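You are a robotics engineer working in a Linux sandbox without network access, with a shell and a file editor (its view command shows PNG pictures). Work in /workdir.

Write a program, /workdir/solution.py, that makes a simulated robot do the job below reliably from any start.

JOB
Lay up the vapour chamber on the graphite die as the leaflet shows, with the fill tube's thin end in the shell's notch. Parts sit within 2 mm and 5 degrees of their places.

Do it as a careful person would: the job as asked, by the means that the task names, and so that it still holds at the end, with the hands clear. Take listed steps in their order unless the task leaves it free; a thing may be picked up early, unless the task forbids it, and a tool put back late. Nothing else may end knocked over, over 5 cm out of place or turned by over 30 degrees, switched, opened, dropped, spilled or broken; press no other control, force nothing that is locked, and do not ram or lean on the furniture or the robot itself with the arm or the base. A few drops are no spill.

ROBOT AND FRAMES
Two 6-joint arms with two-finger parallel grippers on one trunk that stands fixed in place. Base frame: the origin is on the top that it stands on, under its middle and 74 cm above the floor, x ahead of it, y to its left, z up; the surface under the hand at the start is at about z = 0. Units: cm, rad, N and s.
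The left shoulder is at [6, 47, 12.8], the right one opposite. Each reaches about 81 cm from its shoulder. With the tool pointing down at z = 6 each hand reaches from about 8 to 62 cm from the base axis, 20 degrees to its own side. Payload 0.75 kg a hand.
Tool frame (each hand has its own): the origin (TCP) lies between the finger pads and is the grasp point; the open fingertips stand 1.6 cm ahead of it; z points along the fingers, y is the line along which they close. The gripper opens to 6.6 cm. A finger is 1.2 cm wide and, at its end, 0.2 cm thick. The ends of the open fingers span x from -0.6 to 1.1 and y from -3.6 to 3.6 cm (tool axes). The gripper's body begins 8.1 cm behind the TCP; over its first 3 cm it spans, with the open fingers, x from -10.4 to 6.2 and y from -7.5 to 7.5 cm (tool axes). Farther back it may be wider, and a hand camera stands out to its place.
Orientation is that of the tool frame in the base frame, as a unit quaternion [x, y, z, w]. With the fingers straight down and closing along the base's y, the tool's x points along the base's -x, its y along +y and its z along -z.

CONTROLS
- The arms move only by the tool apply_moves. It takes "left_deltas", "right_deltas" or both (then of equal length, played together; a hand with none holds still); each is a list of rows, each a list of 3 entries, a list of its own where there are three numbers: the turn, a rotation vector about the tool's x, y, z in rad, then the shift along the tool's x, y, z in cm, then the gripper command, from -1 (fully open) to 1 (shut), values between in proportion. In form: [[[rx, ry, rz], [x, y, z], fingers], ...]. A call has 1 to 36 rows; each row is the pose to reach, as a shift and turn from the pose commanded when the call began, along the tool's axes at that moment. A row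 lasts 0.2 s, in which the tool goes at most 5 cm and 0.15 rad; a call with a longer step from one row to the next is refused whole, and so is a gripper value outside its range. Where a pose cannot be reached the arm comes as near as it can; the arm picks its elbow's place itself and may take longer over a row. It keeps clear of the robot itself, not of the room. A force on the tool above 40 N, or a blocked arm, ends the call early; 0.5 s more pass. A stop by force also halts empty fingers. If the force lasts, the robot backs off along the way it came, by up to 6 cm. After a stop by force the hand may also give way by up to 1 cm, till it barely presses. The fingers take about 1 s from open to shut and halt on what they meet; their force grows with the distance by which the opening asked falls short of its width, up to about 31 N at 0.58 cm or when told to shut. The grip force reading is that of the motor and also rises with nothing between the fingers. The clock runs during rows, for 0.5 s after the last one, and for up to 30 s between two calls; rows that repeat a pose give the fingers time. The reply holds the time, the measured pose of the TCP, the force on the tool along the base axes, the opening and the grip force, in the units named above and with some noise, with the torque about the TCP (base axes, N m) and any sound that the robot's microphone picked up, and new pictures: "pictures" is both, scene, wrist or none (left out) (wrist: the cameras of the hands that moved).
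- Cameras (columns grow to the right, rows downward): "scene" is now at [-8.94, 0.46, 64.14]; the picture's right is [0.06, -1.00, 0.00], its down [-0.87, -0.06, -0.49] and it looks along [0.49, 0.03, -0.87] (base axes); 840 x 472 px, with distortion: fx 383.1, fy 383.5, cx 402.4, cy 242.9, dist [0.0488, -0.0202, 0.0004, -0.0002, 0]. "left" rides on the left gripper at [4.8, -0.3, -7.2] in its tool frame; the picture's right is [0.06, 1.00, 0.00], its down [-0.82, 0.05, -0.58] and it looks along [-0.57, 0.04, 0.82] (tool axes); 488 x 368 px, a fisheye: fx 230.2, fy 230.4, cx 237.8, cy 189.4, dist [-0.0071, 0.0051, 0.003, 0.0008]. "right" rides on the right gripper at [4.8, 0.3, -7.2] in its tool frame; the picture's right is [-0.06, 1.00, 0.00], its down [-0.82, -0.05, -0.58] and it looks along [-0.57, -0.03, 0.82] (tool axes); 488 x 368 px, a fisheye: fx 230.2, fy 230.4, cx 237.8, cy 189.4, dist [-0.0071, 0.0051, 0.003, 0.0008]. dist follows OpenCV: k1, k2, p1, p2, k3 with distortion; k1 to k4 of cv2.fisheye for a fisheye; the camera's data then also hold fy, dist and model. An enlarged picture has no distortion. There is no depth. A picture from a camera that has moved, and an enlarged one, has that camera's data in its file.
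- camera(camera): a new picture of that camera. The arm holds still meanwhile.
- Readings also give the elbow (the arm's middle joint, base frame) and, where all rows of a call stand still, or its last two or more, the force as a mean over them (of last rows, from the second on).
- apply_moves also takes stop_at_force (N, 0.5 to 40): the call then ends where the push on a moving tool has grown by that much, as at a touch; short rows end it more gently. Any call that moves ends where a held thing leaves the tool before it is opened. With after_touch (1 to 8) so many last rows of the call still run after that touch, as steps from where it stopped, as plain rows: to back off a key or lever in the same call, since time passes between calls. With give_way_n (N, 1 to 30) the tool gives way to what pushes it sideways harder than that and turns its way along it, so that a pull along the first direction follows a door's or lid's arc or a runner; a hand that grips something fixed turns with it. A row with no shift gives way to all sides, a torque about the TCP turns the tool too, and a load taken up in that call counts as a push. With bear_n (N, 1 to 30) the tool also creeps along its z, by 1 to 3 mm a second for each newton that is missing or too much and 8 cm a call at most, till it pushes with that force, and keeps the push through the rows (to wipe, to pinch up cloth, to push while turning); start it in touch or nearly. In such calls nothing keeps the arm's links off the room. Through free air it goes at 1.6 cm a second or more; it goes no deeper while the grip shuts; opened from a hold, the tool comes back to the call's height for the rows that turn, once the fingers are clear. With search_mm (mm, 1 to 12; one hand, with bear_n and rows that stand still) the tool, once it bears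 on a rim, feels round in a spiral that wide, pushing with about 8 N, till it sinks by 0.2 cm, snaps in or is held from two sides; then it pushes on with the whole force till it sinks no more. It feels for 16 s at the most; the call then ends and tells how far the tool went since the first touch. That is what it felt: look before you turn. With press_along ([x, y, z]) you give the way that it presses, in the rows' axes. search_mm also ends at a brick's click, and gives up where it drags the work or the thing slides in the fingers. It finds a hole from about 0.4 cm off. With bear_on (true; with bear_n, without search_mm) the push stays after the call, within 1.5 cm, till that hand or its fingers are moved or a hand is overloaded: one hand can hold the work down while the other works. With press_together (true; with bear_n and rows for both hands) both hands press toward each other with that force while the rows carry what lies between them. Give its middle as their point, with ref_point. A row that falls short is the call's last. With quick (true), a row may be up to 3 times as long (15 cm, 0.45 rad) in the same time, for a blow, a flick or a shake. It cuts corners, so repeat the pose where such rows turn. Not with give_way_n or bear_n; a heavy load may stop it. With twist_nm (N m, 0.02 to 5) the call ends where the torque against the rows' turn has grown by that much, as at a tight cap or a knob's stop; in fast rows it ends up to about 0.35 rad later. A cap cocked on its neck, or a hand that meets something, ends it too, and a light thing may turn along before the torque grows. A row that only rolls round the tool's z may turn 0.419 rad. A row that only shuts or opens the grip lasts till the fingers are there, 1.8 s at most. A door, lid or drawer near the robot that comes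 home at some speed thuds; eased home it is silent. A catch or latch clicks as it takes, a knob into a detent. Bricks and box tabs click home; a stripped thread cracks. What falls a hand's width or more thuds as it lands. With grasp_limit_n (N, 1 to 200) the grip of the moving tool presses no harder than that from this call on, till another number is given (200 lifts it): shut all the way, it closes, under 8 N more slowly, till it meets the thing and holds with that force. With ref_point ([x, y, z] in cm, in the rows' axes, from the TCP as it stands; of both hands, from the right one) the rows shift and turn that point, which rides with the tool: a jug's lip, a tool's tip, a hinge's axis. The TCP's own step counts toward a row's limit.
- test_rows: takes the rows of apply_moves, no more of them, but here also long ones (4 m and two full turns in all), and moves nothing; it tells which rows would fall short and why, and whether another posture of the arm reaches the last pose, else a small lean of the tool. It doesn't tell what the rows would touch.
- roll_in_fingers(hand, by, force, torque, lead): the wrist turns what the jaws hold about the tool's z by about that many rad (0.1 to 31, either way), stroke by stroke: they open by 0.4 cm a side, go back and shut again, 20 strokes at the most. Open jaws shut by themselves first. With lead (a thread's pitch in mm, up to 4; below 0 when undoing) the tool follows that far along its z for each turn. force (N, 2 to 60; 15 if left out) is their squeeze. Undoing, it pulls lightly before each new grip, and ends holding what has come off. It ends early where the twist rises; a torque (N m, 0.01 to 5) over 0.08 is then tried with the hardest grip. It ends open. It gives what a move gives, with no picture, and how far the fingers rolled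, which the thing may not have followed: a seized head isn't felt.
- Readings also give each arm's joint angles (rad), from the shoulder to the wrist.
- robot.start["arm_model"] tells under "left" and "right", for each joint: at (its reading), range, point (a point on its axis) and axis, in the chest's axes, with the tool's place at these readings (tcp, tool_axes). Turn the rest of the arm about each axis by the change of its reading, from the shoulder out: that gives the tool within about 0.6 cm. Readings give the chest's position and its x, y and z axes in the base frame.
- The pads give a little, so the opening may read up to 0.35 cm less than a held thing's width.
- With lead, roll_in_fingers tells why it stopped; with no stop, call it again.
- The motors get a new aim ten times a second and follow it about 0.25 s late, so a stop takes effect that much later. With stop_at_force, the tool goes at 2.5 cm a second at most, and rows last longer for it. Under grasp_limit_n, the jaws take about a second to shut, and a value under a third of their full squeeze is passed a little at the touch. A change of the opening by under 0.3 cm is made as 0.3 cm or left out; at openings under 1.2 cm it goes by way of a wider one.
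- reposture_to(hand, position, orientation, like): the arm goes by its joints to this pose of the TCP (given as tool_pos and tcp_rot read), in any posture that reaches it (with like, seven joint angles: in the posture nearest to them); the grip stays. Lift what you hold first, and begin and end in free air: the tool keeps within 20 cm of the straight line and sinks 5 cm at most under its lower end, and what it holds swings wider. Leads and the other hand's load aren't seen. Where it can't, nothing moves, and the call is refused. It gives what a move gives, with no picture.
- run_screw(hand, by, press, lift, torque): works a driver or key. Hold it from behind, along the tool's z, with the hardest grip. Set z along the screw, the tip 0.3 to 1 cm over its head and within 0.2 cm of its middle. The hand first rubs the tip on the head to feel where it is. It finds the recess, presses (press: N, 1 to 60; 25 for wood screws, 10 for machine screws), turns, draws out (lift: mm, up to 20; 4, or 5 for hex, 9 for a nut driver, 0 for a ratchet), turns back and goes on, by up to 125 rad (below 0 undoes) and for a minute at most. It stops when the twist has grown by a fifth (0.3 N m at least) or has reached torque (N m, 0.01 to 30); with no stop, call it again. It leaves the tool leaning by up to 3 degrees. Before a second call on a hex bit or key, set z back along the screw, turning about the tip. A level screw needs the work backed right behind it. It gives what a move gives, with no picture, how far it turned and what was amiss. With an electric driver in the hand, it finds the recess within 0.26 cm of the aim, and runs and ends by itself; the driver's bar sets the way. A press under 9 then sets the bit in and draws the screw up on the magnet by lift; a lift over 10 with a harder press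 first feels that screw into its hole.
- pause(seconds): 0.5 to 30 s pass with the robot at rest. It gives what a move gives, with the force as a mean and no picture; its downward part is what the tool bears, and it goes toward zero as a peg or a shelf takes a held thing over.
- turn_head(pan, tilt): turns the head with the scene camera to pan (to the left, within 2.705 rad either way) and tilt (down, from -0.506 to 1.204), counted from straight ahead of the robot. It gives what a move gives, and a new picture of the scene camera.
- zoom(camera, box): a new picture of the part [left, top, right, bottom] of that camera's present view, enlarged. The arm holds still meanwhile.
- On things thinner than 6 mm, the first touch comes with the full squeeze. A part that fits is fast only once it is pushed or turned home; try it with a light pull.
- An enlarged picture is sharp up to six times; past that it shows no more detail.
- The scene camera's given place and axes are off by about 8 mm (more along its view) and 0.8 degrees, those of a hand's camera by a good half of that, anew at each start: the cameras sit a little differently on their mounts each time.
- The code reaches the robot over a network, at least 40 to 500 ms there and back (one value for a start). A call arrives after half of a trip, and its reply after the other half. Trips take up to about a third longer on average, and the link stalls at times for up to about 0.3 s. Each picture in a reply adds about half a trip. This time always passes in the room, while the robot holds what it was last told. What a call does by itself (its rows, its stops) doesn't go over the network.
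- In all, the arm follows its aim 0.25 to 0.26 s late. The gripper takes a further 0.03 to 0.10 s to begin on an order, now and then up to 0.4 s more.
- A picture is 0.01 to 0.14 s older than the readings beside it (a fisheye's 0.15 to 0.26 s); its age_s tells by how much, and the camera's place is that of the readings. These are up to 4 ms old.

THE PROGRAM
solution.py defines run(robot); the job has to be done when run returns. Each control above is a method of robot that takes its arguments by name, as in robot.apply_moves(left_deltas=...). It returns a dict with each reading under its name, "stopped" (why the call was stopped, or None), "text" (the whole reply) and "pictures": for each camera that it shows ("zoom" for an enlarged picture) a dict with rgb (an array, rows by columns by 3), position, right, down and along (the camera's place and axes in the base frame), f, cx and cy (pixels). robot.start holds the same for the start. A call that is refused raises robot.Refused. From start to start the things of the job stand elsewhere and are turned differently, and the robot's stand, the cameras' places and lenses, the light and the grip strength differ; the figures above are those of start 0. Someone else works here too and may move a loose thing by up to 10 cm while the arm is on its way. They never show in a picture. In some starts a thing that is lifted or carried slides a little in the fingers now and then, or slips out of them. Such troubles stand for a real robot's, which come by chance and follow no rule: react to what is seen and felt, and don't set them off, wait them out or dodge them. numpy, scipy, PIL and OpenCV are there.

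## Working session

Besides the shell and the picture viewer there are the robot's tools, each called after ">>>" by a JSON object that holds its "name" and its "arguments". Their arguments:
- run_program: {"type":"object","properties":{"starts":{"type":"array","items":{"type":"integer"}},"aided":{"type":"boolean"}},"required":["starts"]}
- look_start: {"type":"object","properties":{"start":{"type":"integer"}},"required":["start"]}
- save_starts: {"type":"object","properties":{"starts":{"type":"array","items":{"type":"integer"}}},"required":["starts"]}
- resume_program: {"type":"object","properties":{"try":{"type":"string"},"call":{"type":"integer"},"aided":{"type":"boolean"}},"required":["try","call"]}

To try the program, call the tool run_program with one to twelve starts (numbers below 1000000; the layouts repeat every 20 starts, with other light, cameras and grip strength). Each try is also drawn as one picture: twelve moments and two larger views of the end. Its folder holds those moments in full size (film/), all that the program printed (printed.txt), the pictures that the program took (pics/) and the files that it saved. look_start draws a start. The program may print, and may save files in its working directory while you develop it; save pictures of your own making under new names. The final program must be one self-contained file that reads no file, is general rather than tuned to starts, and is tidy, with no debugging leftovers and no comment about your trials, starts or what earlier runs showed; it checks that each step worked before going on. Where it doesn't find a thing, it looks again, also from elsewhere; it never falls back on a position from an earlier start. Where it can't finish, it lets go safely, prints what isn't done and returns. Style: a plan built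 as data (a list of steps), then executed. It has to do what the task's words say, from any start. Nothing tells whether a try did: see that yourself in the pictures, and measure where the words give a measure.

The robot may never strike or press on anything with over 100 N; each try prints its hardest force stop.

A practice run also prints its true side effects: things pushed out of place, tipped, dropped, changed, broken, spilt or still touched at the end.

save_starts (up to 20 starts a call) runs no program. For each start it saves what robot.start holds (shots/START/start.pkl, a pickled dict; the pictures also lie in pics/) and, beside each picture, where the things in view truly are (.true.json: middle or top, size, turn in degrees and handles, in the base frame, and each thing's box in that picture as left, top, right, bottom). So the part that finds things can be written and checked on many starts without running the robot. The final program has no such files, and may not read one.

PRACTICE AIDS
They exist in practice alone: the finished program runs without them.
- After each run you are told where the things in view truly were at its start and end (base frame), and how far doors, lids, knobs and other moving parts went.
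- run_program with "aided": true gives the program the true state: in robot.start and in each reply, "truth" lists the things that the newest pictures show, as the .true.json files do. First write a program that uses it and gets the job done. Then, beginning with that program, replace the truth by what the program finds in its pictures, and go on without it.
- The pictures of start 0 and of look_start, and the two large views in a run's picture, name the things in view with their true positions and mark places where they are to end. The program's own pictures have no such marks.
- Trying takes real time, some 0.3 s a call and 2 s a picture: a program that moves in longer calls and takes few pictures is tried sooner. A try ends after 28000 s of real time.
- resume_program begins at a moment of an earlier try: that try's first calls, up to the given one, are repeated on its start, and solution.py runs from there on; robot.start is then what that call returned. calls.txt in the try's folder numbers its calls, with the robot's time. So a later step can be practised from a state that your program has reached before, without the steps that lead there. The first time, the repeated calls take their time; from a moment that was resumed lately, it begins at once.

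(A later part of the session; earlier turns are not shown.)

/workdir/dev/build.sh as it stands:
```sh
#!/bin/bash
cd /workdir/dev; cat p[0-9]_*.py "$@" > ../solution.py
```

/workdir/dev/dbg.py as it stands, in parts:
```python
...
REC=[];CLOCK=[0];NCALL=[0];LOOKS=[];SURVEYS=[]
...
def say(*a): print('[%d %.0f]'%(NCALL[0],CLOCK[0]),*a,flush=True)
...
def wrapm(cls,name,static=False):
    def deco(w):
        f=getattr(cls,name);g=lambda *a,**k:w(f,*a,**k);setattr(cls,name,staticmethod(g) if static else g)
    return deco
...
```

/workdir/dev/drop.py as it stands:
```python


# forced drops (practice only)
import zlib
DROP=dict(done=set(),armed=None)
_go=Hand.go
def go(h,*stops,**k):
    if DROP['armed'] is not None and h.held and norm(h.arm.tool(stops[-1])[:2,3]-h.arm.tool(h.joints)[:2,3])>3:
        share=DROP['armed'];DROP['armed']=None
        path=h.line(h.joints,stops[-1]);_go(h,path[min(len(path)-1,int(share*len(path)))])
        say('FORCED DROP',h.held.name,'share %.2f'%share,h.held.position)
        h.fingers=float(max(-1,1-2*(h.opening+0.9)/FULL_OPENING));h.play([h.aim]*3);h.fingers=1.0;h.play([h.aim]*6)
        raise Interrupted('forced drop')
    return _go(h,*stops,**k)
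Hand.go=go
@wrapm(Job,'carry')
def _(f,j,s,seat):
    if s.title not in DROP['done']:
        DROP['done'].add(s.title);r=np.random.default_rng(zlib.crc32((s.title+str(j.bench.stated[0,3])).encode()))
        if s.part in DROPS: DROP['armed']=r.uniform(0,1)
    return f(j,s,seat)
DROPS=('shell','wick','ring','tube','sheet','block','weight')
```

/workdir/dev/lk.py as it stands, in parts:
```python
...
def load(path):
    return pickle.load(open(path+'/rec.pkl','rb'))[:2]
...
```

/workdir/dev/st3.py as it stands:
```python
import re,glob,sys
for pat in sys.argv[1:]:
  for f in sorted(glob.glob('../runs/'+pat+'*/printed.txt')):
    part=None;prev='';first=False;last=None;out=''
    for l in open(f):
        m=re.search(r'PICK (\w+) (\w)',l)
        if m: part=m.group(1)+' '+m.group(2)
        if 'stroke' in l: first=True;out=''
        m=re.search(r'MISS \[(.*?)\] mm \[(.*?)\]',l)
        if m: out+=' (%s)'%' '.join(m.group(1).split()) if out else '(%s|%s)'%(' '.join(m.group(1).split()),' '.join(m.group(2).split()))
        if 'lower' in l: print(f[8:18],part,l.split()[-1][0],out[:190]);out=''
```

```bash
cd /workdir/dev; cat > ev.sh <<'EOF'
#!/bin/bash
# short event list of runs
for d in /workdir/runs/$1*; do echo "== $(basename $d)"; grep -E "STRAY$|lower False|VERIFY|RECOVER|REFUSED|^[a-z].*: |real |Not done|Traceback|Error|SCAN|FORCED|wiggle|TEXT" $d/printed.txt | grep -v "  thing" | grep -vE "${X:-zzzz}" | cut -c1-${W:-170}; done
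EOF
chmod +x ev.sh; ./ev.sh 015; python st3.py 015 | awk '$4=="F"'
```

```text
== 015_start11
[60 88] VERIFY shell True | 0.39 [ 0.  -0.6 -0. ] mm [-0.  -0.   0.2] deg | 0.41 [ 0.1 -0.6 -0.4] mm [0.  0.1 0.2] deg
[91 133] VERIFY wick True | 0.25 [ 0.2  1.  -0. ] mm [0. 0. 0.] deg | 0.31 [ 0.3  0.9 -0.7] mm [-0.8  0.1 -0.1] deg
[129 192] VERIFY ring True | 0.18 [ 0. -0.  0.] mm [0. 0. 0.] deg | 0.23 [-0.1 -0.2  0.7] mm [0.2 0.2 0. ] deg
[169 254] VERIFY ring True | 0.20 [-0.1  0.2  0. ] mm [0. 0. 0.] deg | 0.24 [-0.2  0.1  0.6] mm [ 0.3  0.1 -0. ] deg
[204 306] VERIFY ring True | 0.24 [0.3 0.4 0. ] mm [0. 0. 0.] deg | 0.29 [0.2 0.3 0.6] mm [ 0.3  0.  -0. ] deg
[247 371] VERIFY tube True | 0.36 [ 0.6 -0.5  0. ] mm [-0.  -0.  -0.1] deg | 0.40 [ 0.7 -0.5 -0.5] mm [ 0.1 -1.1 -0. ] deg
[292 440] VERIFY sheet True | 0.96 [0.1 0.  0. ] mm [ 0.  -0.   0.1] deg | 0.97 [ 0.1 -0.1  0.4] mm [0.2 0.1 0.1] deg
[337 515] VERIFY block True | 0.48 [ 0.   0.8 -0. ] mm [-0.   0.  -0.2] deg | 0.50 [-0.2  0.8 -0. ] mm [-0.1  1.4 -0.3] deg
[377 576] VERIFY weight True | 0.31 [ 0.3 -0.6  0. ] mm [ 0. -0.  0.] deg | 0.41 [ 0.1 -0.5  0.4] mm [ 0.3  0.2 -0. ] deg
[380 586] real 878 s
== 015_start2
[49 62]    wiggle [-0.09  0.09 -1.3 ] [ -0.8   0.4 -12.1] mm [ 0.   0.  -0.1] deg F [-5.2, 13.0, -3.8]
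[67 74] VERIFY shell True | 0.41 [ 0.1 -0.3 -0. ] mm [ 0.   0.  -0.1] deg | 0.39 [ 0.1 -0.3 -0.3] mm [ 0.1  0.3 -0.1] deg
[106 122] VERIFY wick True | 0.16 [ 0.6 -0.9 -0. ] mm [ 0.   0.  -0.3] deg | 0.29 [ 0.7 -0.9 -1. ] mm [-0.5  0.6 -0. ] deg
[142 170]   lower False
[148 178]   lower False
[156 191]   lower False
[174 210]   lower False
[193 231] VERIFY ring True | 0.24 [-0.2  0.5  0. ] mm [ 0. -0. -0.] deg | 0.35 [-0.5 -0.   0.9] mm [ 0.1  0.5 -0. ] deg
[233 275] VERIFY ring True | 0.19 [-0.1 -0.7  0. ] mm [0. 0. 0.] deg | 0.27 [-0.3 -0.9  1. ] mm [0.3 0.1 0. ] deg
[267 311] VERIFY ring True | 0.25 [ 0.1 -0.5  0. ] mm [0. 0. 0.] deg | 0.29 [ 0.  -0.6  0.6] mm [ 0.1  0.1 -0. ] deg
[302 350] VERIFY tube True | 0.38 [0.3 0.3 0. ] mm [ 0. -0.  0.] deg | 0.40 [ 0.5  0.3 -0.4] mm [-0.  -0.8  0. ] deg
[345 396] VERIFY sheet True | 0.82 [-0.1  0.2  0. ] mm [-0.  -0.   0.4] deg | 0.84 [-0.1  0.2  0.4] mm [ 0.2 -0.2  0.3] deg
[377 439]    wiggle [-0.11 -0.27 -1.3 ] [ -0.6  -1.7 -15.7] mm [-0.2  0.  -0. ] deg F [7.9, 13.6, -1.4]
[392 451] VERIFY block True | 0.53 [-0.3  0.  -0. ] mm [ 0.  -0.  -0.1] deg | 0.55 [-0.4 -0.1 -0.7] mm [ 1.   0.4 -0.3] deg
[433 506]    wiggle [-0.15 -0.13 -0.38] [-0.   0.1  2.3] mm [ 0.4 -0.3  0. ] deg F [3.6, 6.4, -3.2]
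[436 511]    wiggle [-0.14 -0.12 -0.63] [-0.3  0.5 -4.9] mm [ 0.3 -0.2  0. ] deg F [8.4, 15.4, -1.7]
[445 518] VERIFY weight True | 0.47 [0.9 0.9 0. ] mm [ 0. -0. -0.] deg | 0.48 [0.9 0.9 0.1] mm [ 0.1 -0.  -0. ] deg
[448 526] real 864 s
== 015_start7
[41 59]   lower False
[49 73]    wiggle [-0.05  0.16 -0.9 ] [ 1.2 -3.   0.4] mm [-1.4 -0.6  0.2] deg F [-3.4, 11.2, -2.6]
[51 73]   lower False
[64 97]    wiggle [-0.1  -0.08 -1.3 ] [  0.9   0.1 -11.7] mm [ 0.2 -0.1  0.4] deg F [-5.7, 18.0, -4.7]
[79 110] VERIFY shell True | 0.41 [ 0.1 -0.4 -0. ] mm [-0.  0.  0.] deg | 0.42 [ 0.2 -0.4 -0.4] mm [-0.   0.1  0. ] deg
[115 165] VERIFY wick True | 0.25 [-0.2  0.8 -0. ] mm [-0.  -0.   0.4] deg | 0.27 [-0.1  0.8 -0.7] mm [0.6 0.2 0.5] deg
[152 218] VERIFY ring True | 0.19 [-0.5  1.2  0. ] mm [ 0. -0.  0.] deg | 0.31 [-0.7  0.9  1.1] mm [ 0.2 -0.4  0. ] deg
[188 267] VERIFY ring True | 0.22 [-0.1  0.6  0. ] mm [ 0. -0.  0.] deg | 0.30 [-0.2  0.4  0.8] mm [ 0.5 -0.3  0. ] deg
[224 316] VERIFY ring True | 0.20 [0.  0.8 0. ] mm [0. 0. 0.] deg | 0.30 [-0.1  0.5  1. ] mm [ 0.5 -0.1  0. ] deg
[262 364] VERIFY tube True | 0.35 [0.7 0.  0. ] mm [-0.   0.  -0.2] deg | 0.35 [0.7 0.  0.1] mm [ 0.   0.1 -0.2] deg
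[295 424]    wiggle [-0.05  0.13 -1.3 ] [ -0.3   0.5 -13.1] mm [-0.1 -0.  -0.1] deg F [3.7, -7.8, -0.7]
[307 435] VERIFY sheet True | 0.85 [ 0.2 -0.   0. ] mm [-0.   0.   0.1] deg | 0.87 [ 0.2 -0.   0.4] mm [ 0.2 -0.1  0.1] deg
[354 504] VERIFY block True | 0.57 [0.  0.7 0. ] mm [ 0.  -0.  -0.2] deg | 0.58 [-0.1  0.5  0.3] mm [ 0.1  0.3 -0.1] deg
[396 563] VERIFY weight True | 0.35 [ 0.2 -0.5  0. ] mm [ 0. -0.  0.] deg | 0.44 [ 0.1 -0.4  0.3] mm [0.4 0.  0. ] deg
[399 572] real 922 s
== 015_start9
[60 67] VERIFY shell True | 0.44 [ 0.2  0.2 -0. ] mm [ 0. -0.  0.] deg | 0.47 [ 0.2  0.3 -0.4] mm [-0.2  0.1  0.1] deg
[97 114] VERIFY wick True | 0.21 [-0.7  0.  -0. ] mm [ 0.   0.  -0.2] deg | 0.29 [-0.3  1.1 -0.3] mm [-2.  -0.3  0.1] deg
[136 161] VERIFY ring True | 0.18 [ 0.4 -0.1  0. ] mm [ 0. -0.  0.] deg | 0.24 [0.4 0.1 1. ] mm [-0.  -0.4  0. ] deg
[176 209] VERIFY ring True | 0.18 [ 0.1 -1.   0. ] mm [ 0. -0. -0.] deg | 0.24 [ 0.1 -0.8  1. ] mm [ 0.1 -0.7  0. ] deg
[213 254] VERIFY ring True | 0.23 [ 0.  -0.7  0. ] mm [-0.  0. -0.] deg | 0.31 [ 0.1 -0.2  0.9] mm [ 0.3 -0.5 -0. ] deg
[253 302] VERIFY tube True | 0.43 [ 1.1 -0.  -0. ] mm [-0.  -0.   0.2] deg | 0.45 [ 1.3 -0.  -0.6] mm [-0.  -0.9  0.2] deg
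[293 345] VERIFY sheet True | 0.90 [ 0.  -0.4  0. ] mm [ 0.  0. -0.] deg | 0.91 [ 0.  -0.4  0.2] mm [-0.  -0.1 -0. ] deg
[341 422]    wiggle [-0.07 -0.07 -0.9 ] [-0.5  0.2 -3.8] mm [0.2 0.  0. ] deg F [11.6, 16.2, 2.9]
[347 429]    wiggle [-0.04  0.01 -0.9 ] [ -0.3  -0.5 -10.2] mm [-0.5 -0.   0.1] deg F [5.1, 8.2, -1.9]
[359 438] VERIFY block True | 0.51 [ 0.1  0.1 -0. ] mm [-0.   0.   0.4] deg | 0.54 [ 0.2  0.2 -0.4] mm [ 0.1 -0.3  0.4] deg
[408 511] VERIFY weight True | 0.20 [0.3 0.1 0. ] mm [0. 0. 0.] deg | 0.51 [ 0.3 -0.7  0.9] mm [-0.  -0.1  0. ] deg
[411 520] real 827 s
015_start2 ring r F (0.1 0.6 9.4|-3. 0.4 0.3) (1.4 2.8 8.9)
015_start2 ring r F (-0.2 -0.6 11.3|-12.5 6.1 0.5)
015_start2 ring r F (-2. 0. 10.3|0.3 1. 0.7)
015_start2 ring r F (0.1 -0.8 9.1|0.3 0.4 -0.) (0.1 -1.3 6.2)
015_start7 shell l F (-0. -1.7 37.8|-0.2 -0. 0.1)
015_start7 shell l F (-0. -0.3 37.8|-0.1 0.1 0.2) (0.5 -1.6 34.1) (1.4 -4.3 34.5)
```

```bash
cd /workdir; ls shots | head -30; ls shots/0/pics; python - <<'EOF'
import json,glob
f=glob.glob('/workdir/shots/0/pics/*scene.true.json')[0]
d=json.load(open(f));print(type(d));print(json.dumps(d)[:1800])
EOF
```

```text
0
1
10
11
12
13
14
15
16
17
18
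19
2
3
4
5
6
7
8
9
000_left.json
000_left.png
000_left.true.json
000_right.json
000_right.png
000_right.true.json
000_scene.json
000_scene.png
000_scene.true.json
<class 'dict'>
{"time_s": 0.0, "things": [{"name": "milled shell", "centre": [4.0, 25.1, 2.3], "size": [12.4, 5.2, 1.0], "yaw": -94.0, "tilt": 0, "foot_top_z": [1.8, 2.8], "box": [204, 335, 294, 381]}, {"name": "holed wick", "centre": [12.4, 24.5, 1.9], "size": [8.9, 4.0, 0.2], "yaw": -94.0, "tilt": 0, "foot_top_z": [1.8, 2.0], "box": [239, 291, 298, 322]}, {"name": "sintered ring", "centre": [21.2, -19.0, 2.0], "size": [1.6, 1.6, 0.4], "yaw": -95.0, "tilt": 0, "foot_top_z": [1.8, 2.2], "box": [518, 270, 528, 279]}, {"name": "sintered ring", "centre": [20.8, -23.5, 2.0], "size": [1.6, 1.6, 0.4], "yaw": -95.0, "tilt": 0, "foot_top_z": [1.8, 2.2], "box": [545, 273, 555, 283]}, {"name": "sintered ring", "centre": [20.3, -27.9, 2.0], "size": [1.6, 1.6, 0.4], "yaw": -95.0, "tilt": 0, "foot_top_z": [1.8, 2.2], "box": [571, 278, 582, 287]}, {"name": "fill tube", "centre": [16.3, -25.3, 2.2], "size": [0.8, 5.7, 0.8], "yaw": -95.0, "tilt": 0, "foot_top_z": [1.8, 2.6], "box": [562, 287, 569, 320]}, {"name": "closing sheet", "centre": [20.9, 23.9, 1.9], "size": [12.4, 5.2, 0.2], "yaw": -94.0, "tilt": 0, "foot_top_z": [1.8, 2.1], "box": [245, 245, 320, 279]}, {"name": "pressure block", "centre": [5.6, -12.6, 1.5], "size": [12.8, 4.6, 3.0], "yaw": 106.0, "tilt": 0, "foot_top_z": [0.0, 3.0], "box": [447, 340, 535, 390]}, {"name": "ring weight", "centre": [30.2, -12.5, 1.3], "size": [5.0, 5.0, 2.6], "yaw": -46.0, "tilt": 0, "foot_top_z": [0.0, 2.6], "box": [470, 216, 499, 245]}, {"name": "lay-up leaflet", "centre": [46.6, 16.0, 13.3], "size": [42.0, 19.3, 26.5], "yaw": -91.0, "tilt": 0, "foot_top_z": [0.0, 26.5], "box": [204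, 17, 463, 204]}, {"name": "pegged board", "centre": [18.2, -23.2, 1.1], "size": [14.0, 10.0, 2.2], "yaw": -95.0, "tilt": 0, "foot_top_z": [0.0, 2.2], "box": [505, 264, 591, 331]
```

```bash
cd /workdir/dev; cat >> dbg.py <<'EOF'
FULL={'shell':'milled shell','wick':'holed wick','ring':'sintered ring','tube':'fill tube','sheet':'closing sheet','block':'pressure block','weight':'ring weight'}
CUR=[None]
def truth(name):
    for n,k,o in REC[::-1][:30]:
        t=o.get('truth')
        t=t.get('things') if isinstance(t,dict) else t
        r=[(x['centre'],x['yaw'],x['tilt']) for x in t or [] if x['name']==FULL[name]]
        if r: return r
@wrapm(Job,'attempt')
def _(f,j,s,n):
    CUR[0]=s.part
    if n and truth(s.part): say('TRUTH',s.part,truth(s.part))
    return f(j,s,n)
_cand=candidates
def candidates(v,k,h,b,a,c,m=5):
    r=_cand(v,k,h,b,a,c,m)
    if CUR[0]: say('   cand h %.1f'%h,np.array(a).ravel().round(),*['%.2f@%s'%(s,f[:2,3].round(1)) for s,f in r[:4]])
    return r
EOF
sed -i 's/STRAY\$|/STRAY$|TRUTH|/' ev.sh; ./build.sh dbg.py drop.py
```

```text
(no output)
```

>>> {"name": "run_program", "arguments": {"starts": [4,6,8,10], "aided": true}}

```text
start 4: the program ran to its end; ended at 683 s after 373 calls; force stops 0; side effects: none; picture: runs/016_start4/film.png
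truly, at the start (base frame, cm): milled shell middle [26.8, 23.2, 2.3], turned -84.0 degrees; holed wick middle [35.2, 24.1, 1.9], turned -84.0 degrees; sintered ring middle [19.3, -5.6, 2.0], turned -70.0 degrees; sintered ring middle [20.8, -9.8, 2.0], turned -70.0 degrees; sintered ring middle [22.3, -14.0, 2.0], turned -70.0 degrees; fill tube middle [17.6, -13.4, 2.2], turned -70.0 degrees; closing sheet middle [43.7, 24.9, 1.9], turned -84.0 degrees; pressure block middle [36.1, -21.0, 1.5], turned -109.0 degrees; ring weight middle [57.0, -28.4, 1.3], turned -117.0 degrees; ribbed board middle [35.2, 24.1, 0.9], turned -84.0 degrees; pegged board middle [18.4, -10.7, 1.1], turned -70.0 degrees; lay-up leaflet middle [61.2, 3.6, 13.3], turned -88.0 degrees
truly, at the end (base frame, cm): milled shell middle [40.0, 0.0, 3.9], turned -90.0 degrees; holed wick middle [34.9, 13.2, 0.1], turned -164.0 degrees; sintered ring middle [19.3, -5.6, 2.0], turned -70.0 degrees; sintered ring middle [20.8, -9.8, 2.0], turned -70.0 degrees; sintered ring middle [22.3, -14.0, 2.0], turned -70.0 degrees; fill tube middle [17.6, -13.4, 2.2], turned -70.0 degrees; closing sheet middle [43.7, 24.9, 1.9], turned -84.0 degrees; pressure block middle [36.1, -21.0, 1.5], turned -109.0 degrees; ring weight middle [57.0, -28.4, 1.3], turned -117.0 degrees; ribbed board middle [35.2, 24.1, 0.9], turned -84.0 degrees; shell carton middle [64.5, 50.0, 5.5], turned -86.0 degrees; pegged board middle [18.4, -10.7, 1.1], turned -70.0 degrees
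lt 0  
[345 638]   thing shell [40.53  0.57  3.4 ] -89.7 tilt 0 STRAY fixed
[345 638]   thing wick [35.07 13.74  0.39] 16.1 tilt 0 STRAY 
[345 638] TRUTH wick [([34.9, 13.2, 0.1], -164.0, 0)]
[345 638] PICK wick left cost 2.38 tips [ 0.    0.   -0.07] [ 0.2   0.   -0.98] at [35.07 13.74  0.39] tilt 0 STRAY
[348 647]    fit wick [35.24 13.9   0.22] yaw 17 tilt 0 0.327
[348 647] look l [35.2  13.55 11.95] innov [-0.1  0.6 -2.9] mm [-0.1  0.8  1.4] deg  die:0.25 ribb:0.46 wick:0.63  5.0s
[348 647] PICK wick left cost 2.80 tips [ 0.    0.   -0.07] [ 0.2   0.   -0.98] at [35.25 13.89  0.21] tilt 0 STRAY
[351 654]    fit wick [35.19 13.74  0.14] yaw 17 tilt 1 0.346
[351 654] look l [35.27 13.5  11.97] innov [-0.4 -1.2 -0.7] mm [-0.2 -0.1 -0.5] deg  die:0.23 ribb:0.23 wick:0.64  4.8s
[354 659] look l [35.45 13.55  3.76] innov [ 0.7 -1.2  3.4] mm [-0.  -0.1 -0.6] deg  die:0.15 ribb:0.39 wick:0.62  1.6s
[355 661]    stroke [ 0.3 -0.3 -0.1] mm [-0.   0.1  0.3] deg
[357 661] look l [35.36 13.75  1.16] innov [-0.9  1.4 -3.6] mm [ 0.6 -0.  -0.1] deg  die:0.42 ribb:0.13 wick:0.63  2.1s
[358 664]    stroke [ 0.3 -2.   3.2] mm [-0.2 -0.2  0. ] deg
[359 666]    stroke [ 0.2 -1.4  3.2] mm [-0.2 -0.4 -0.3] deg
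[360 667]    stroke [-0.8 -1.2  3.2] mm [-0.1 -0.1 -0.3] deg
[361 669]    stroke [-0.4 -3.1  3.5] mm [-0.4 -0.4 -0.2] deg
wick over the posts: the left hand does not come to rest where it should
[361 669] RECOVER {'keep_hold': False}
[363 673]    shift 11.35 [  1.4  -1.8 114.3] mm [-0.  -0.1 -0.1] deg F [0.6, 0.7, -6.0]
[373 681]   thing die [40.5   0.55 -0.  ] -89.8 tilt 0  fixed
[373 681]   thing ribbed board [35.54 24.8  -0.02] 96.3 tilt 0  
[373 681]   thing pegged board [ 18.86 -10.24   0.02] 110.3 tilt 0  
[373 681]   thing sheet [44.07 25.67  1.82] 95.9 tilt 0  
[373 681]   thing block [ 36.71 -20.52  -0.  ] 71.4 tilt 0  
[373 681]   thing weight [ 57.55 -27.68  -0.02] 0.1 tilt 0  
[373 681]   thing ring [ 22.92 -13.69   1.81] -0.0 tilt 0  
[373 681]   thing ring [21.37 -9.47  1.81] -0.0 tilt 0  
[373 681]   thing ring [19.81 -5.24  1.81] -0.0 tilt 0  
[373 681]   thing tube [ 18.16 -13.1    2.2 ] -69.8 tilt 0  
[373 681]   thing shell [40.53  0.57  3.4 ] -89.7 tilt 0 STRAY fixed
[373 681]   thing wick [35.12 13.75  0.32] 16.1 tilt 0 STRAY 
Not done: wick over the posts; ring on post 1; ring on post 2; ring on post 3; fill tube in the forks and the notch; closing sheet on the pins; pressure block on the pins; ring weight on the block's peg
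[373 681] real 1146 s

start 6: the program ran to its end; ended at 591 s after 325 calls; force stops 0; side effects: none; picture: runs/016_start6/film.png
truly, at the start (base frame, cm): milled shell middle [15.0, 24.3, 2.3], turned -60.0 degrees; holed wick middle [22.4, 28.6, 1.9], turned -60.0 degrees; sintered ring middle [5.6, -16.9, 2.0], turned -61.0 degrees; sintered ring middle [7.8, -20.9, 2.0], turned -61.0 degrees; sintered ring middle [10.0, -24.8, 2.0], turned -61.0 degrees; fill tube middle [5.2, -25.0, 2.2], turned -61.0 degrees; closing sheet middle [29.7, 32.9, 1.9], turned -60.0 degrees; pressure block middle [28.9, -29.9, 1.5], turned 169.0 degrees; ring weight middle [32.3, -7.2, 1.3], turned -24.0 degrees; ribbed board middle [22.4, 28.6, 0.9], turned -60.0 degrees; lay-up leaflet middle [48.9, 0.0, 13.3], turned -90.0 degrees; shell carton middle [49.5, 50.0, 5.5], turned -86.0 degrees; pegged board middle [5.5, -22.1, 1.1], turned -61.0 degrees; mesh roll middle [53.0, -47.0, 8.0], turned -80.0 degrees
truly, at the end (base frame, cm): milled shell middle [25.0, 0.0, 3.9], turned -90.0 degrees; holed wick middle [25.0, 0.0, 3.7], turned 90.0 degrees; sintered ring middle [5.6, -16.9, 2.0], turned -61.0 degrees; sintered ring middle [22.7, -1.0, 4.4], turned 143.0 degrees; sintered ring middle [10.0, -24.8, 2.0], turned -61.0 degrees; fill tube middle [5.2, -25.0, 2.2], turned -61.0 degrees; closing sheet middle [29.7, 32.9, 1.9], turned -60.0 degrees; pressure block middle [28.9, -29.9, 1.5], turned 169.0 degrees; ring weight middle [32.3, -7.2, 1.3], turned -24.0 degrees; shell carton middle [49.5, 50.0, 5.5], turned -86.0 degrees; ribbed board middle [22.4, 28.6, 0.9], turned -60.0 degrees; mesh roll middle [53.0, -47.0, 8.0], turned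 -80.0 degrees; mesh roll middle [51.5, -56.5, 8.0], turned -105.0 degrees; pegged board middle [5.5, -22.1, 1.1], turned -61.0 degrees
 10.02 -23.95   1.8 ] 0.0 tilt 0  
[311 487]   thing ring [  5.63 -16.08   1.8 ] -0.0 tilt 0  
[311 487]   thing tube [  5.21 -24.1    2.2 ] -61.0 tilt 0  
[311 487]   thing shell [25.18  0.81  3.41] -90.3 tilt 0 STRAY fixed
[311 487]   thing wick [25.2   0.81  3.61] -90.4 tilt 0 STRAY fixed
[311 487]   thing ring [60.12 -4.59  0.29] 8.0 tilt 41 STRAY 
[311 487] TRUTH ring [([5.6, -16.9, 2.0], -61.0, 0), ([22.7, -1.0, 4.4], 143.0, 0), ([10.0, -24.8, 2.0], -61.0, 0)]
ring on post 1: no hand reaches both the ring and its place
[311 487] RECOVER {'keep_hold': True}
[318 487]   thing die [25.16  0.85  0.01] -90.3 tilt 0  fixed
[318 487]   thing ribbed board [22.5  29.56  0.04] 120.3 tilt 0  
[318 487]   thing pegged board [  5.5  -21.25   0.01] 119.2 tilt 0  
[318 487]   thing sheet [30.02 33.9   1.83] 120.1 tilt 1  
[318 487]   thing block [ 28.98 -29.09  -0.05] 169.0 tilt 0  
[318 487]   thing weight [32.48 -6.33  0.03] -0.0 tilt 0  
[318 487]   thing ring [ 10.02 -23.95   1.8 ] 0.0 tilt 0  
[318 487]   thing ring [  5.63 -16.08   1.8 ] -0.0 tilt 0  
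[318 487]   thing tube [  5.21 -24.1    2.2 ] -61.0 tilt 0  
[318 487]   thing shell [25.18  0.81  3.41] -90.3 tilt 0 STRAY fixed
[318 487]   thing wick [25.2   0.81  3.61] -90.4 tilt 0 STRAY fixed
[318 487]   thing ring [60.12 -4.58  0.29] 8.0 tilt 41 STRAY 
[318 487] TRUTH ring [([5.6, -16.9, 2.0], -61.0, 0), ([22.7, -1.0, 4.4], 143.0, 0), ([10.0, -24.8, 2.0], -61.0, 0)]
ring on post 1: no hand reaches both the ring and its place
[318 487] RECOVER {'keep_hold': False}
[325 487]   thing die [25.16  0.85  0.01] -90.3 tilt 0  fixed
[325 487]   thing ribbed board [22.5  29.56  0.04] 120.3 tilt 0  
[325 487]   thing pegged board [  5.5  -21.25   0.01] 119.2 tilt 0  
[325 487]   thing sheet [30.02 33.9   1.83] 120.1 tilt 1  
[325 487]   thing block [ 28.98 -29.1   -0.06] 169.0 tilt 0  
[325 487]   thing weight [32.48 -6.33  0.03] -0.0 tilt 0  
[325 487]   thing ring [ 10.02 -23.95   1.8 ] 0.0 tilt 0  
[325 487]   thing ring [  5.63 -16.08   1.8 ] -0.0 tilt 0  
[325 487]   thing tube [  5.21 -24.1    2.2 ] -61.0 tilt 0  
[325 487]   thing shell [25.18  0.81  3.41] -90.3 tilt 0 STRAY fixed
[325 487]   thing wick [25.2   0.81  3.61] -90.4 tilt 0 STRAY fixed
[325 487]   thing ring [60.12 -4.58  0.29] 8.0 tilt 41 STRAY 
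Not done: ring on post 1; ring on post 2; ring on post 3; fill tube in the forks and the notch; closing sheet on the pins; pressure block on the pins; ring weight on the block's peg
[325 487] real 1093 s

start 8: the program ran to its end; ended at 1559 s after 602 calls; force stops 1, the hardest at 40 N; side effects: none; picture: runs/016_start8/film.png
truly, at the start (base frame, cm): milled shell middle [19.0, 27.3, 2.3], turned -80.0 degrees; holed wick middle [27.3, 28.7, 1.9], turned -80.0 degrees; sintered ring middle [15.3, -20.5, 2.0], turned -72.0 degrees; sintered ring middle [16.6, -24.8, 2.0], turned -72.0 degrees; sintered ring middle [18.0, -29.1, 2.0], turned -72.0 degrees; fill tube middle [13.3, -28.3, 2.2], turned -72.0 degrees; closing sheet middle [35.7, 30.2, 1.9], turned -80.0 degrees; pressure block middle [26.8, -26.9, 1.5], turned 92.0 degrees; ring weight middle [31.3, -13.2, 1.3], turned 165.0 degrees; lay-up leaflet middle [53.4, -0.9, 13.3], turned -88.0 degrees; ribbed board middle [27.3, 28.7, 0.9], turned -80.0 degrees; pegged board middle [14.2, -25.6, 1.1], turned -72.0 degrees
truly, at the end (base frame, cm): milled shell middle [30.0, 0.0, 3.9], turned -90.0 degrees; holed wick middle [29.9, 0.0, 3.7], turned 89.0 degrees; sintered ring middle [29.9, -2.8, 4.0], turned 92.0 degrees; sintered ring middle [29.9, 0.0, 4.0], turned 134.0 degrees; sintered ring middle [30.0, 2.8, 4.0], turned -113.0 degrees; fill tube middle [18.9, -14.9, 0.4], turned -81.0 degrees; closing sheet middle [35.7, 30.2, 1.9], turned -80.0 degrees; pressure block middle [26.8, -26.9, 1.5], turned 92.0 degrees; ring weight middle [31.3, -13.2, 1.3], turned 165.0 degrees; ribbed board middle [27.3, 28.7, 0.9], turned -80.0 degrees; shell carton middle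 [54.5, 50.0, 5.5], turned -86.0 degrees; pegged board middle [14.1, -25.7, 1.1], turned -72.0 degrees; mesh roll middle [56.5, -56.5, 8.0], turned -105.0 degrees; mesh roll middle [58.0, -47.0, 8.0], turned -80.0 degrees
aw -89 tilt 6 -0.053
[600 1494]    cand h 4.2 [ 20.  37. -12.  13.] 0.58@[28.1 -4.5] 0.58@[25.6 -1.4] 0.56@[33.2  2.4] 0.55@[30.5 -1.9]
[600 1494]    fit tube [29.41 -4.08  2.08] yaw 4 tilt 12 -0.057
[600 1494]    fit tube [29.46 -4.08  2.07] yaw -176 tilt 3 -0.038
[600 1494]    fit tube [25.44 -1.46  4.57] yaw 84 tilt 25 -0.088
[600 1494]    fit tube [26.55 -1.53  2.17] yaw -87 tilt 12 -0.095
[600 1494]    fit tube [35.95  2.44  0.6 ] yaw -0 tilt 0 -0.0
[600 1494]    fit tube [35.97  2.44  0.57] yaw 180 tilt 0 0.002
[601 1494]    cand h 6.8 [ 20.  37. -12.  13.] 0.58@[24.  -1.3] 0.56@[26.3 -4.3] 0.55@[31.3  2.2] 0.55@[31.3 -1. ]
[601 1494]    fit tube [25.72 -1.49  4.34] yaw 88 tilt 18 -0.124
[601 1494]    fit tube [26.54 -1.59  2.31] yaw -88 tilt 13 -0.063
[601 1494]    fit tube [29.1  -4.81  2.77] yaw -4 tilt 7 -0.102
[601 1494]    fit tube [29.38 -4.07  2.18] yaw -177 tilt 4 -0.046
[601 1494]    fit tube [35.9   2.43  0.67] yaw -0 tilt 0 -0.0
[601 1494]    fit tube [35.95  2.35  0.59] yaw 180 tilt 0 -0.003
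[601 1494]    cand h 2.2 [-12  68 -58  58] 0.43@[ 48.6 -14.2] 0.42@[32.2  4.8] 0.41@[ 59. -54.] 0.41@[ 25.  -22.4]
[601 1494]    fit tube [ 48.91 -14.49   2.08] yaw 80 tilt 12 0.127
[601 1494]    fit tube [ 50.46 -14.87   0.86] yaw -100 tilt 16 0.135
[601 1494]    fit tube [30.08  4.43  5.13] yaw 85 tilt 28 0.029
[601 1494]    fit tube [31.6   5.3   3.79] yaw -89 tilt 14 -0.034
[602 1494]    fit tube [ 61.26 -55.53   0.38] yaw 36 tilt 1 -0.125
[602 1494]    fit tube [ 59.   -53.93   2.24] yaw -144 tilt 3 -0.141
[602 1494]   thing die [31.27  0.38  0.  ] -89.8 tilt 0  fixed
[602 1494]   thing ribbed board [28.3  29.15  0.01] 100.1 tilt 1  
[602 1494]   thing pegged board [ 15.47 -25.44   0.07] 107.8 tilt 0  
[602 1494]   thing sheet [36.82 30.69  1.81] 100.1 tilt 0  
[602 1494]   thing block [ 28.17 -26.67   0.  ] 92.3 tilt 0  
[602 1494]   thing weight [ 32.64 -12.79   0.04] -0.0 tilt 0  
[602 1494]   thing shell [31.29  0.32  3.4 ] -89.7 tilt 0 STRAY fixed
[602 1494]   thing wick [31.3   0.32  3.6 ] -90.0 tilt 0 STRAY fixed
[602 1494]   thing ring [31.28  3.11  3.8 ] -89.7 tilt 0 STRAY fixed
[602 1494]   thing ring [31.26  0.33  3.8 ] -157.2 tilt 0 STRAY fixed
[602 1494]   thing ring [31.23 -2.47  3.81] -89.7 tilt 0 STRAY fixed
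[602 1494]   thing tube [ 50.46 -14.87   0.86] -99.8 tilt 16 STRAY 
Not done: fill tube in the forks and the notch; closing sheet on the pins; pressure block on the pins; ring weight on the block's peg
[602 1494] real 2660 s

start 10: the program ran to its end; ended at 977 s after 599 calls; force stops 0; side effects: layup leaflet is still touched; picture: runs/016_start10/film.png
truly, at the start (base frame, cm): milled shell middle [20.2, 28.3, 2.3], turned -94.0 degrees; holed wick middle [28.7, 27.7, 1.9], turned -94.0 degrees; sintered ring middle [20.5, -17.2, 2.0], turned -104.0 degrees; sintered ring middle [19.4, -21.5, 2.0], turned -104.0 degrees; sintered ring middle [18.4, -25.9, 2.0], turned -104.0 degrees; fill tube middle [14.8, -22.8, 2.2], turned -104.0 degrees; closing sheet middle [37.2, 27.2, 1.9], turned -94.0 degrees; pressure block middle [25.4, -41.5, 1.5], turned 12.0 degrees; ring weight middle [36.1, -25.4, 1.3], turned -41.0 degrees; pegged board middle [16.9, -20.9, 1.1], turned -104.0 degrees; lay-up leaflet middle [52.2, -3.1, 13.3], turned -90.0 degrees; ribbed board middle [28.7, 27.7, 0.9], turned -94.0 degrees; mesh roll middle [58.0, -47.0, 8.0], turned -80.0 degrees
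truly, at the end (base frame, cm): milled shell middle [30.0, 0.0, 3.9], turned -90.0 degrees; holed wick middle [30.0, 0.0, 3.7], turned 90.0 degrees; sintered ring middle [30.0, 0.0, 4.0], turned 179.0 degrees; sintered ring middle [30.0, 2.7, 4.0], turned -179.0 degrees; sintered ring middle [30.0, -2.8, 4.0], turned 3.0 degrees; fill tube middle [20.3, -12.0, 0.4], turned -97.0 degrees; closing sheet middle [37.2, 27.2, 1.9], turned -94.0 degrees; pressure block middle [25.4, -41.5, 1.5], turned 12.0 degrees; ring weight middle [36.1, -25.4, 1.3], turned -41.0 degrees; lay-up leaflet middle [55.2, -4.9, 13.3], turned -90.0 degrees; ribbed board middle [28.7, 27.7, 0.9], turned -94.0 degrees; mesh roll middle [56.5, -56.5, 8.0], turned -105.0 degrees; mesh roll middle [58.0, -47.0, 8.0], turned -80.0 degrees; pegged board middle [16.9, -21.1, 1.1], turned -104.0 degrees; shell carton middle [54.5, 50.0, 5.5], turned -86.0 degrees; cooler leaflet middle [86.1, 0.0, 13.3], turned 90.0 degrees
'keep_hold': True}
[567 948] REFUSED apply_moves row 1 steps farther than a row can; nothing moved
[567 948] recover failed Refused('row 1 steps farther than a row can; nothing moved')
[567 948] RECOVER {'keep_hold': True}
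[568 949] REFUSED apply_moves row 1 steps farther than a row can; nothing moved
[568 949] recover failed Refused('row 1 steps farther than a row can; nothing moved')
[568 949] RECOVER {'keep_hold': True}
[569 950] REFUSED apply_moves row 1 steps farther than a row can; nothing moved
[569 950] recover failed Refused('row 1 steps farther than a row can; nothing moved')
[569 950] TRUTH tube [([20.3, -12.0, 0.4], -97.0, 0)]
[569 950] REFUSED apply_moves row 1 steps farther than a row can; nothing moved
fill tube in the forks and the notch: row 1 steps farther than a row can; nothing moved
[569 950] RECOVER {'keep_hold': True}
[570 961] REFUSED apply_moves row 1 steps farther than a row can; nothing moved
[570 961] recover failed Refused('row 1 steps farther than a row can; nothing moved')
[570 961] RECOVER {'keep_hold': True}
[571 962] REFUSED apply_moves row 1 steps farther than a row can; nothing moved
[571 962] recover failed Refused('row 1 steps farther than a row can; nothing moved')
[571 962] RECOVER {'keep_hold': True}
[572 964] REFUSED apply_moves row 1 steps farther than a row can; nothing moved
[572 964] recover failed Refused('row 1 steps farther than a row can; nothing moved')
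[572 964] TRUTH tube [([20.3, -12.0, 0.4], -97.0, 0)]
[572 964] REFUSED apply_moves row 1 steps farther than a row can; nothing moved
fill tube in the forks and the notch: row 1 steps farther than a row can; nothing moved
[572 964] RECOVER {'keep_hold': False}
[573 974] REFUSED apply_moves row 1 steps farther than a row can; nothing moved
[573 974] recover failed Refused('row 1 steps farther than a row can; nothing moved')
[573 974] RECOVER {'keep_hold': False}
[574 976] REFUSED apply_moves row 1 steps farther than a row can; nothing moved
[574 976] recover failed Refused('row 1 steps farther than a row can; nothing moved')
[574 976] RECOVER {'keep_hold': False}
[575 977] REFUSED apply_moves row 1 steps farther than a row can; nothing moved
[575 977] recover failed Refused('row 1 steps farther than a row can; nothing moved')
[575 977] REFUSED apply_moves row 1 steps farther than a row can; nothing moved
Not done: fill tube in the forks and the notch; closing sheet on the pins; pressure block on the pins; ring weight on the block's peg
[575 977] real 1680 s
```

```bash
cd /workdir/dev; X="RECOVER|VERIFY.*True" W=190 ./ev.sh 016 | awk '!s[substr($0,index($0,"]")+1)]++' | head -120
```

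```text
== 016_start10
[28 42] FORCED DROP shell share 0.87 [23.61  2.97  9.38]
shell on the die's pins: forced drop
[45 58] TRUTH shell [([23.0, 3.3, 3.6], -74.0, 14)]
[45 58] PICK shell left cost 1.10 tips [0.   0.   0.05] [ 0.  0. -1.] at [23.28  3.35  3.54] tilt 14 STRAY
[48 73] PICK shell left cost 1.08 tips [0.   0.   0.05] [ 0.  0. -1.] at [23.64  3.61  3.22] tilt 14 STRAY
[80 119]    wiggle [-0.04  0.07 -0.9 ] [-0.4  0.4 -9.3] mm [ 0.5  0.2 -0.1] deg F [-5.2, 12.0, -3.1]
[114 150] FORCED DROP wick share 0.40 [28.14 16.58  9.82]
wick over the posts: forced drop
[133 167] TRUTH wick [([27.5, 15.9, 0.1], -90.0, 0)]
[133 167] PICK wick left cost 0.47 tips [ 0.    0.   -0.12] [ 0.  0. -1.] at [27.43 15.98  0.93] tilt 2 STRAY
[136 222] PICK wick left cost 0.48 tips [ 0.    0.   -0.12] [ 0.  0. -1.] at [28.05 16.48  0.29] tilt 2 STRAY
[171 273]   lower False
[213 325] FORCED DROP ring share 0.23 [ 21.9  -15.95   9.47]
ring on post 1: forced drop
[230 341] TRUTH ring [([20.5, -17.2, 2.0], -104.0, 0), ([24.2, -15.0, 0.2], 8.0, 0), ([18.3, -25.9, 2.0], -104.0, 0)]
[230 341] PICK ring right cost 0.68 tips [ 0.    0.   -0.12] [ 0.  0. -1.] at [ 24.49 -14.86   0.41] tilt 2 STRAY
[233 349] PICK ring right cost 0.58 tips [ 0.    0.   -0.12] [ 0.  0. -1.] at [ 24.7  -15.2    0.41] tilt 1 STRAY
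[269 392] VERIFY ring False | -0.03 [-1.5  2.8  0. ] mm [-0. -0. -0.] deg | -0.01 [-0.9  2.9  1.3] mm [-1.   0.6  0. ] deg
ring on post 1: the ring is not on its seat
[283 405] TRUTH ring [([20.5, -17.2, 2.0], -104.0, 0), ([30.0, 3.2, 4.4], 156.0, 38), ([18.3, -25.9, 2.0], -104.0, 0)]
[283 405] PICK ring left cost 3.65 tips [0.   0.   0.02] [ 0.52  0.   -0.85] at [31.    3.25  3.64] tilt 32 STRAY
[286 446] PICK ring left cost 2.07 tips [ 0.    0.   -0.07] [ 0.2   0.   -0.98] at [30.72  3.61  4.58] tilt 38 STRAY
[339 513] FORCED DROP ring share 0.32 [24.44 -9.39  9.34]
ring on post 2: forced drop
[356 531] TRUTH ring [([24.5, -14.2, 0.2], 176.0, 180), ([30.0, 2.8, 4.0], -179.0, 0), ([18.3, -26.0, 2.0], -104.0, 0)]
[356 531] PICK ring right cost 0.14 tips [ 0.    0.   -0.12] [ 0.  0. -1.] at [ 24.82 -14.07   0.46] tilt 0 STRAY
[359 541] PICK ring right cost 0.24 tips [ 0.    0.   -0.12] [ 0.  0. -1.] at [ 25.04 -14.37   0.38] tilt 0 STRAY
[421 616] FORCED DROP ring share 0.92 [28.5  -1.8   9.41]
ring on post 3: forced drop
[440 634] TRUTH ring [([30.1, 0.0, 4.0], 179.0, 180), ([30.0, 2.8, 4.0], -179.0, 0), ([31.7, -1.9, 4.2], -88.0, 159)]
[440 634] PICK ring right cost 0.40 tips [ 0.    0.   -0.12] [ 0.  0. -1.] at [31.82 -1.77  4.67] tilt 5 STRAY
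[443 658] PICK ring right cost 1.36 tips [ 0.    0.   -0.12] [ 0.  0. -1.] at [32.23 -1.86  4.13] tilt 20 STRAY
[493 721] FORCED DROP tube share 0.49 [ 20.46 -12.17   9.54]
[494 722] TEXT apply_moves ['heard: thud']
fill tube in the forks and the notch: forced drop
[514 736] TRUTH tube [([20.3, -12.0, 0.4], -97.0, 0)]
[514 736] PICK tube left cost 4.57 tips [ 0.   -0.35 -0.45] [ 0.  0. -1.] at [50.33  8.51  1.14] tilt 27 STRAY
fill tube in the forks and the notch: the tube is not where it was
[527 834] PICK tube left cost 3.91 tips [ 0.   -0.35 -0.4 ] [ 0.    0.2  -0.98] at [49.73  9.05  0.61] tilt 9 STRAY
[530 848] PICK tube left cost 2.94 tips [ 0.   -0.35 -0.45] [ 0.  0. -1.] at [48.9   9.14  0.6 ] tilt 5 STRAY
[544 871] PICK tube left cost 2.92 tips [ 0.   -0.35 -0.45] [ 0.  0. -1.] at [49.36  9.17  0.85] tilt 0 STRAY
[547 882] PICK tube left cost 3.52 tips [ 0.   -0.35 -0.45] [ 0.  0. -1.] at [49.82  9.54  0.98] tilt 18 STRAY
fill tube in the forks and the notch: the left hand does not come to rest where it should
[558 907] REFUSED apply_moves row 1 steps farther than a row can; nothing moved
fill tube in the forks and the notch: row 1 steps farther than a row can; nothing moved
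Not done: fill tube in the forks and the notch; closing sheet on the pins; pressure block on the pins; ring weight on the block's peg
[575 977] real 1680 s
== 016_start4
[32 39] FORCED DROP shell share 0.17 [28.55 18.74  9.26]
[55 57] TRUTH shell [([27.9, 18.1, 2.1], -87.0, 14)]
[55 57] PICK shell left cost 1.40 tips [0.  0.  0.1] [ 0.2  -0.   -0.98] at [28.12 18.68  1.89] tilt 14 STRAY
[58 176] PICK shell left cost 1.39 tips [0.  0.  0.1] [ 0.2  -0.   -0.98] at [28.29 19.1   1.91] tilt 15 STRAY
[128 262] FORCED DROP wick share 0.43 [35.32 14.09  9.6 ]
[149 281] TRUTH wick [([34.9, 13.2, 0.1], -164.0, 0)]
[149 281] PICK wick left cost 1.84 tips [ 0.    0.   -0.07] [-0.2   0.   -0.98] at [35.03 13.73  0.44] tilt 0 STRAY
[152 337] PICK wick left cost 1.53 tips [ 0.    0.   -0.07] [-0.2   0.   -0.98] at [35.18 14.44  0.42] tilt 1 STRAY
wick over the posts: the left hand does not come to rest where it should
[177 369] PICK wick left cost 2.22 tips [-1.07  0.   -0.07] [ 0.2   0.   -0.98] at [35.12 13.75  0.32] tilt 0 STRAY
[180 378] PICK wick left cost 2.22 tips [-1.07  0.   -0.07] [ 0.2   0.   -0.98] at [35.3  13.81  0.16] tilt 0 STRAY
[205 412] PICK wick left cost 2.40 tips [-1.07  0.   -0.07] [ 0.2   0.   -0.98] at [35.14 13.76  0.29] tilt 0 STRAY
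[208 422] PICK wick left cost 2.40 tips [-1.07  0.   -0.07] [ 0.2   0.   -0.98] at [35.26 13.93  0.15] tilt 0 STRAY
[233 456] PICK wick left cost 2.60 tips [ 0.    0.   -0.07] [ 0.2   0.   -0.98] at [35.15 13.76  0.27] tilt 0 STRAY
[236 466] PICK wick left cost 2.87 tips [ 1.07  0.   -0.07] [-0.2   0.   -0.98] at [35.28 13.85  0.22] tilt 0 STRAY
[261 504] PICK wick left cost 3.04 tips [ 0.    0.   -0.07] [ 0.2   0.   -0.98] at [35.11 13.75  0.34] tilt 0 STRAY
[264 514] PICK wick left cost 2.54 tips [-1.07  0.   -0.12] [ 0.  0. -1.] at [35.33 13.79  0.13] tilt 0 STRAY
[289 548] PICK wick left cost 2.91 tips [ 1.07  0.   -0.07] [-0.2   0.   -0.98] at [35.13 13.75  0.31] tilt 0 STRAY
[292 555] PICK wick left cost 2.55 tips [ 0.    0.   -0.07] [ 0.2   0.   -0.98] at [35.15 14.18  0.22] tilt 0 STRAY
[317 595] PICK wick left cost 2.46 tips [ 0.    0.   -0.07] [ 0.2   0.   -0.98] at [35.15 13.76  0.27] tilt 0 STRAY
[320 604] PICK wick left cost 2.68 tips [-1.07  0.   -0.07] [-0.2   0.   -0.98] at [35.28 13.85  0.2 ] tilt 0 STRAY
[345 638] PICK wick left cost 2.38 tips [ 0.    0.   -0.07] [ 0.2   0.   -0.98] at [35.07 13.74  0.39] tilt 0 STRAY
[348 647] PICK wick left cost 2.80 tips [ 0.    0.   -0.07] [ 0.2   0.   -0.98] at [35.25 13.89  0.21] tilt 0 STRAY
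Not done: wick over the posts; ring on post 1; ring on post 2; ring on post 3; fill tube in the forks and the notch; closing sheet on the pins; pressure block on the pins; ring weight on the
[373 681] real 1146 s
== 016_start6
[29 40] FORCED DROP shell share 0.30 [16.38 17.27  9.37]
[51 58] TRUTH shell [([15.7, 16.1, 1.5], -57.0, 21)]
[51 58] PICK shell left cost 1.72 tips [0.   0.   0.05] [ 0.  0. -1.] at [15.97 17.19  1.32] tilt 24 STRAY
shell on the die's pins: the shell lies the other way round
[68 175] PICK shell left cost 1.67 tips [0.   0.   0.05] [ 0.  0. -1.] at [15.92 17.15  1.37] tilt 20 STRAY
[71 182] PICK shell left cost 1.68 tips [0.   0.   0.05] [ 0.  0. -1.] at [15.92 17.31  1.25] tilt 21 STRAY
[137 268] FORCED DROP wick share 0.47 [21.28 15.14  9.45]
[159 288] TRUTH wick [([24.1, 15.0, 0.1], -54.0, 0)]
[159 288] PICK wick left cost 0.34 tips [ 0.    0.   -0.12] [ 0.  0. -1.] at [24.18 15.95  0.18] tilt 0 STRAY
[162 350] PICK wick left cost 0.36 tips [ 0.    0.   -0.12] [ 0.  0. -1.] at [24.19 16.1   0.22] tilt 0 STRAY
[247 468] FORCED DROP ring share 0.85 [22.82 -1.18  9.73]
[269 487] TRUTH ring [([5.6, -16.9, 2.0], -61.0, 0), ([22.7, -1.0, 4.4], 143.0, 0), ([10.0, -24.8, 2.0], -61.0, 0)]
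ring on post 1: no hand reaches both the ring and its place
Not done: ring on post 1; ring on post 2; ring on post 3; fill tube in the forks and the notch; closing sheet on the pins; pressure block on the pins; ring weight on the block's peg
[325 487] real 1093 s
== 016_start8
[30 49] FORCED DROP shell share 0.17 [20.85 22.16  9.26]
[50 68] TRUTH shell [([19.8, 21.6, 2.0], -81.0, 14)]
[59 68] SCAN shell 20.848629686732036 22.119724614396937
[65 282] PICK shell left cost 1.24 tips [0.   0.   0.05] [ 0.  0. -1.] at [20.92 22.1   1.25] tilt 13 STRAY
[68 295] PICK shell left cost 1.25 tips [0.   0.   0.05] [ 0.  0. -1.] at [20.89 22.12  1.55] tilt 14 STRAY
[125 377] FORCED DROP wick share 0.42 [27.22 16.89  9.6 ]
[145 398] TRUTH wick [([26.1, 16.4, 0.1], -160.0, 0)]
[145 398] PICK wick left cost 0.44 tips [ 0.    0.   -0.12] [ 0.  0. -1.] at [27.09 16.81  0.29] tilt 0 STRAY
[148 457] PICK wick left cost 0.46 tips [ 0.    0.   -0.12] [ 0.  0. -1.] at [27.25 16.85  0.09] tilt 1 STRAY
[223 575] FORCED DROP ring share 0.77 [26.75 -3.92  9.57]
[241 594] TRUTH ring [([15.3, -20.6, 2.0], -72.0, 0), ([16.6, -24.9, 2.0], -72.0, 0), ([25.8, -5.0, 2.0], 176.0, 0)]
[241 594] PICK ring left cost 0.43 tips [ 0.    0.   -0.12] [ 0.  0. -1.] at [26.5  -4.49  2.73] tilt 1 STRAY
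[246 621] PICK ring right cost 3.00 tips [ 0.    0.   -0.07] [-0.2   0.   -0.98] at [27.09 -4.54  1.88] tilt 0 STRAY
[278 670]    wiggle [-0.01 -0.01 -0.48] [-0.1 -0.3 -3.7] mm [-0.3  0.   0.2] deg F [3.0, 5.7, -1.6]
[302 701] FORCED DROP ring share 0.13 [ 20.33 -19.55   9.75]
[319 719] TRUTH ring [([15.3, -20.6, 2.0], -72.0, 0), ([18.9, -19.7, 0.2], -76.0, 0), ([30.0, 2.9, 4.0], -113.0, 0)]
[319 719] PICK ring right cost 0.40 tips [ 0.    0.   -0.12] [ 0.  0. -1.] at [ 20.2  -19.36   0.15] tilt 1 STRAY
[322 728] PICK ring right cost 0.20 tips [ 0.    0.   -0.12] [ 0.  0. -1.] at [ 20.23 -19.4    0.25] tilt 1 STRAY
[354 785]    wiggle [-0.04 -0.13 -0.54] [ 0.1 -0.6 -4.8] mm [-0.1 -0.   0.1] deg F [6.9, 13.8, 2.4]
[378 818] FORCED DROP ring share 0.79 [27.97 -3.99  9.62]
[396 836] TRUTH ring [([20.3, -12.0, 0.2], 160.0, 0), ([30.0, 0.0, 4.0], 136.0, 0), ([30.0, 2.9, 4.0], -112.0, 0)]
[396 836] PICK ring right cost 0.45 tips [ 0.    0.   -0.12] [ 0.  0. -1.] at [ 21.52 -11.63   0.19] tilt 6 STRAY
[399 850] PICK ring right cost 0.19 tips [ 0.    0.   -0.12] [ 0.  0. -1.] at [ 21.57 -11.68   0.26] tilt 1 STRAY
[447 922] FORCED DROP tube share 0.49 [ 20.45 -14.55   9.4 ]
[469 939] TRUTH tube [([18.9, -14.9, 0.4], -81.0, 2)]
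[469 939] PICK tube left cost 4.45 tips [ 0.   -0.35 -0.4 ] [-0.   -0.2  -0.98] at [51.62 10.7   1.01] tilt 22 STRAY
[482 1041] PICK tube left cost 3.97 tips [ 0.   -0.35 -0.45] [ 0.  0. -1.] at [52.06 10.07  1.17] tilt 18 STRAY
[485 1058] PICK tube left cost 4.49 tips [ 0.   -0.35 -0.45] [ 0.  0. -1.] at [52.97  9.6   1.44] tilt 18 STRAY
[489 1084] TEXT apply_moves ['stops so far: 1, the hardest at 40 N']
```

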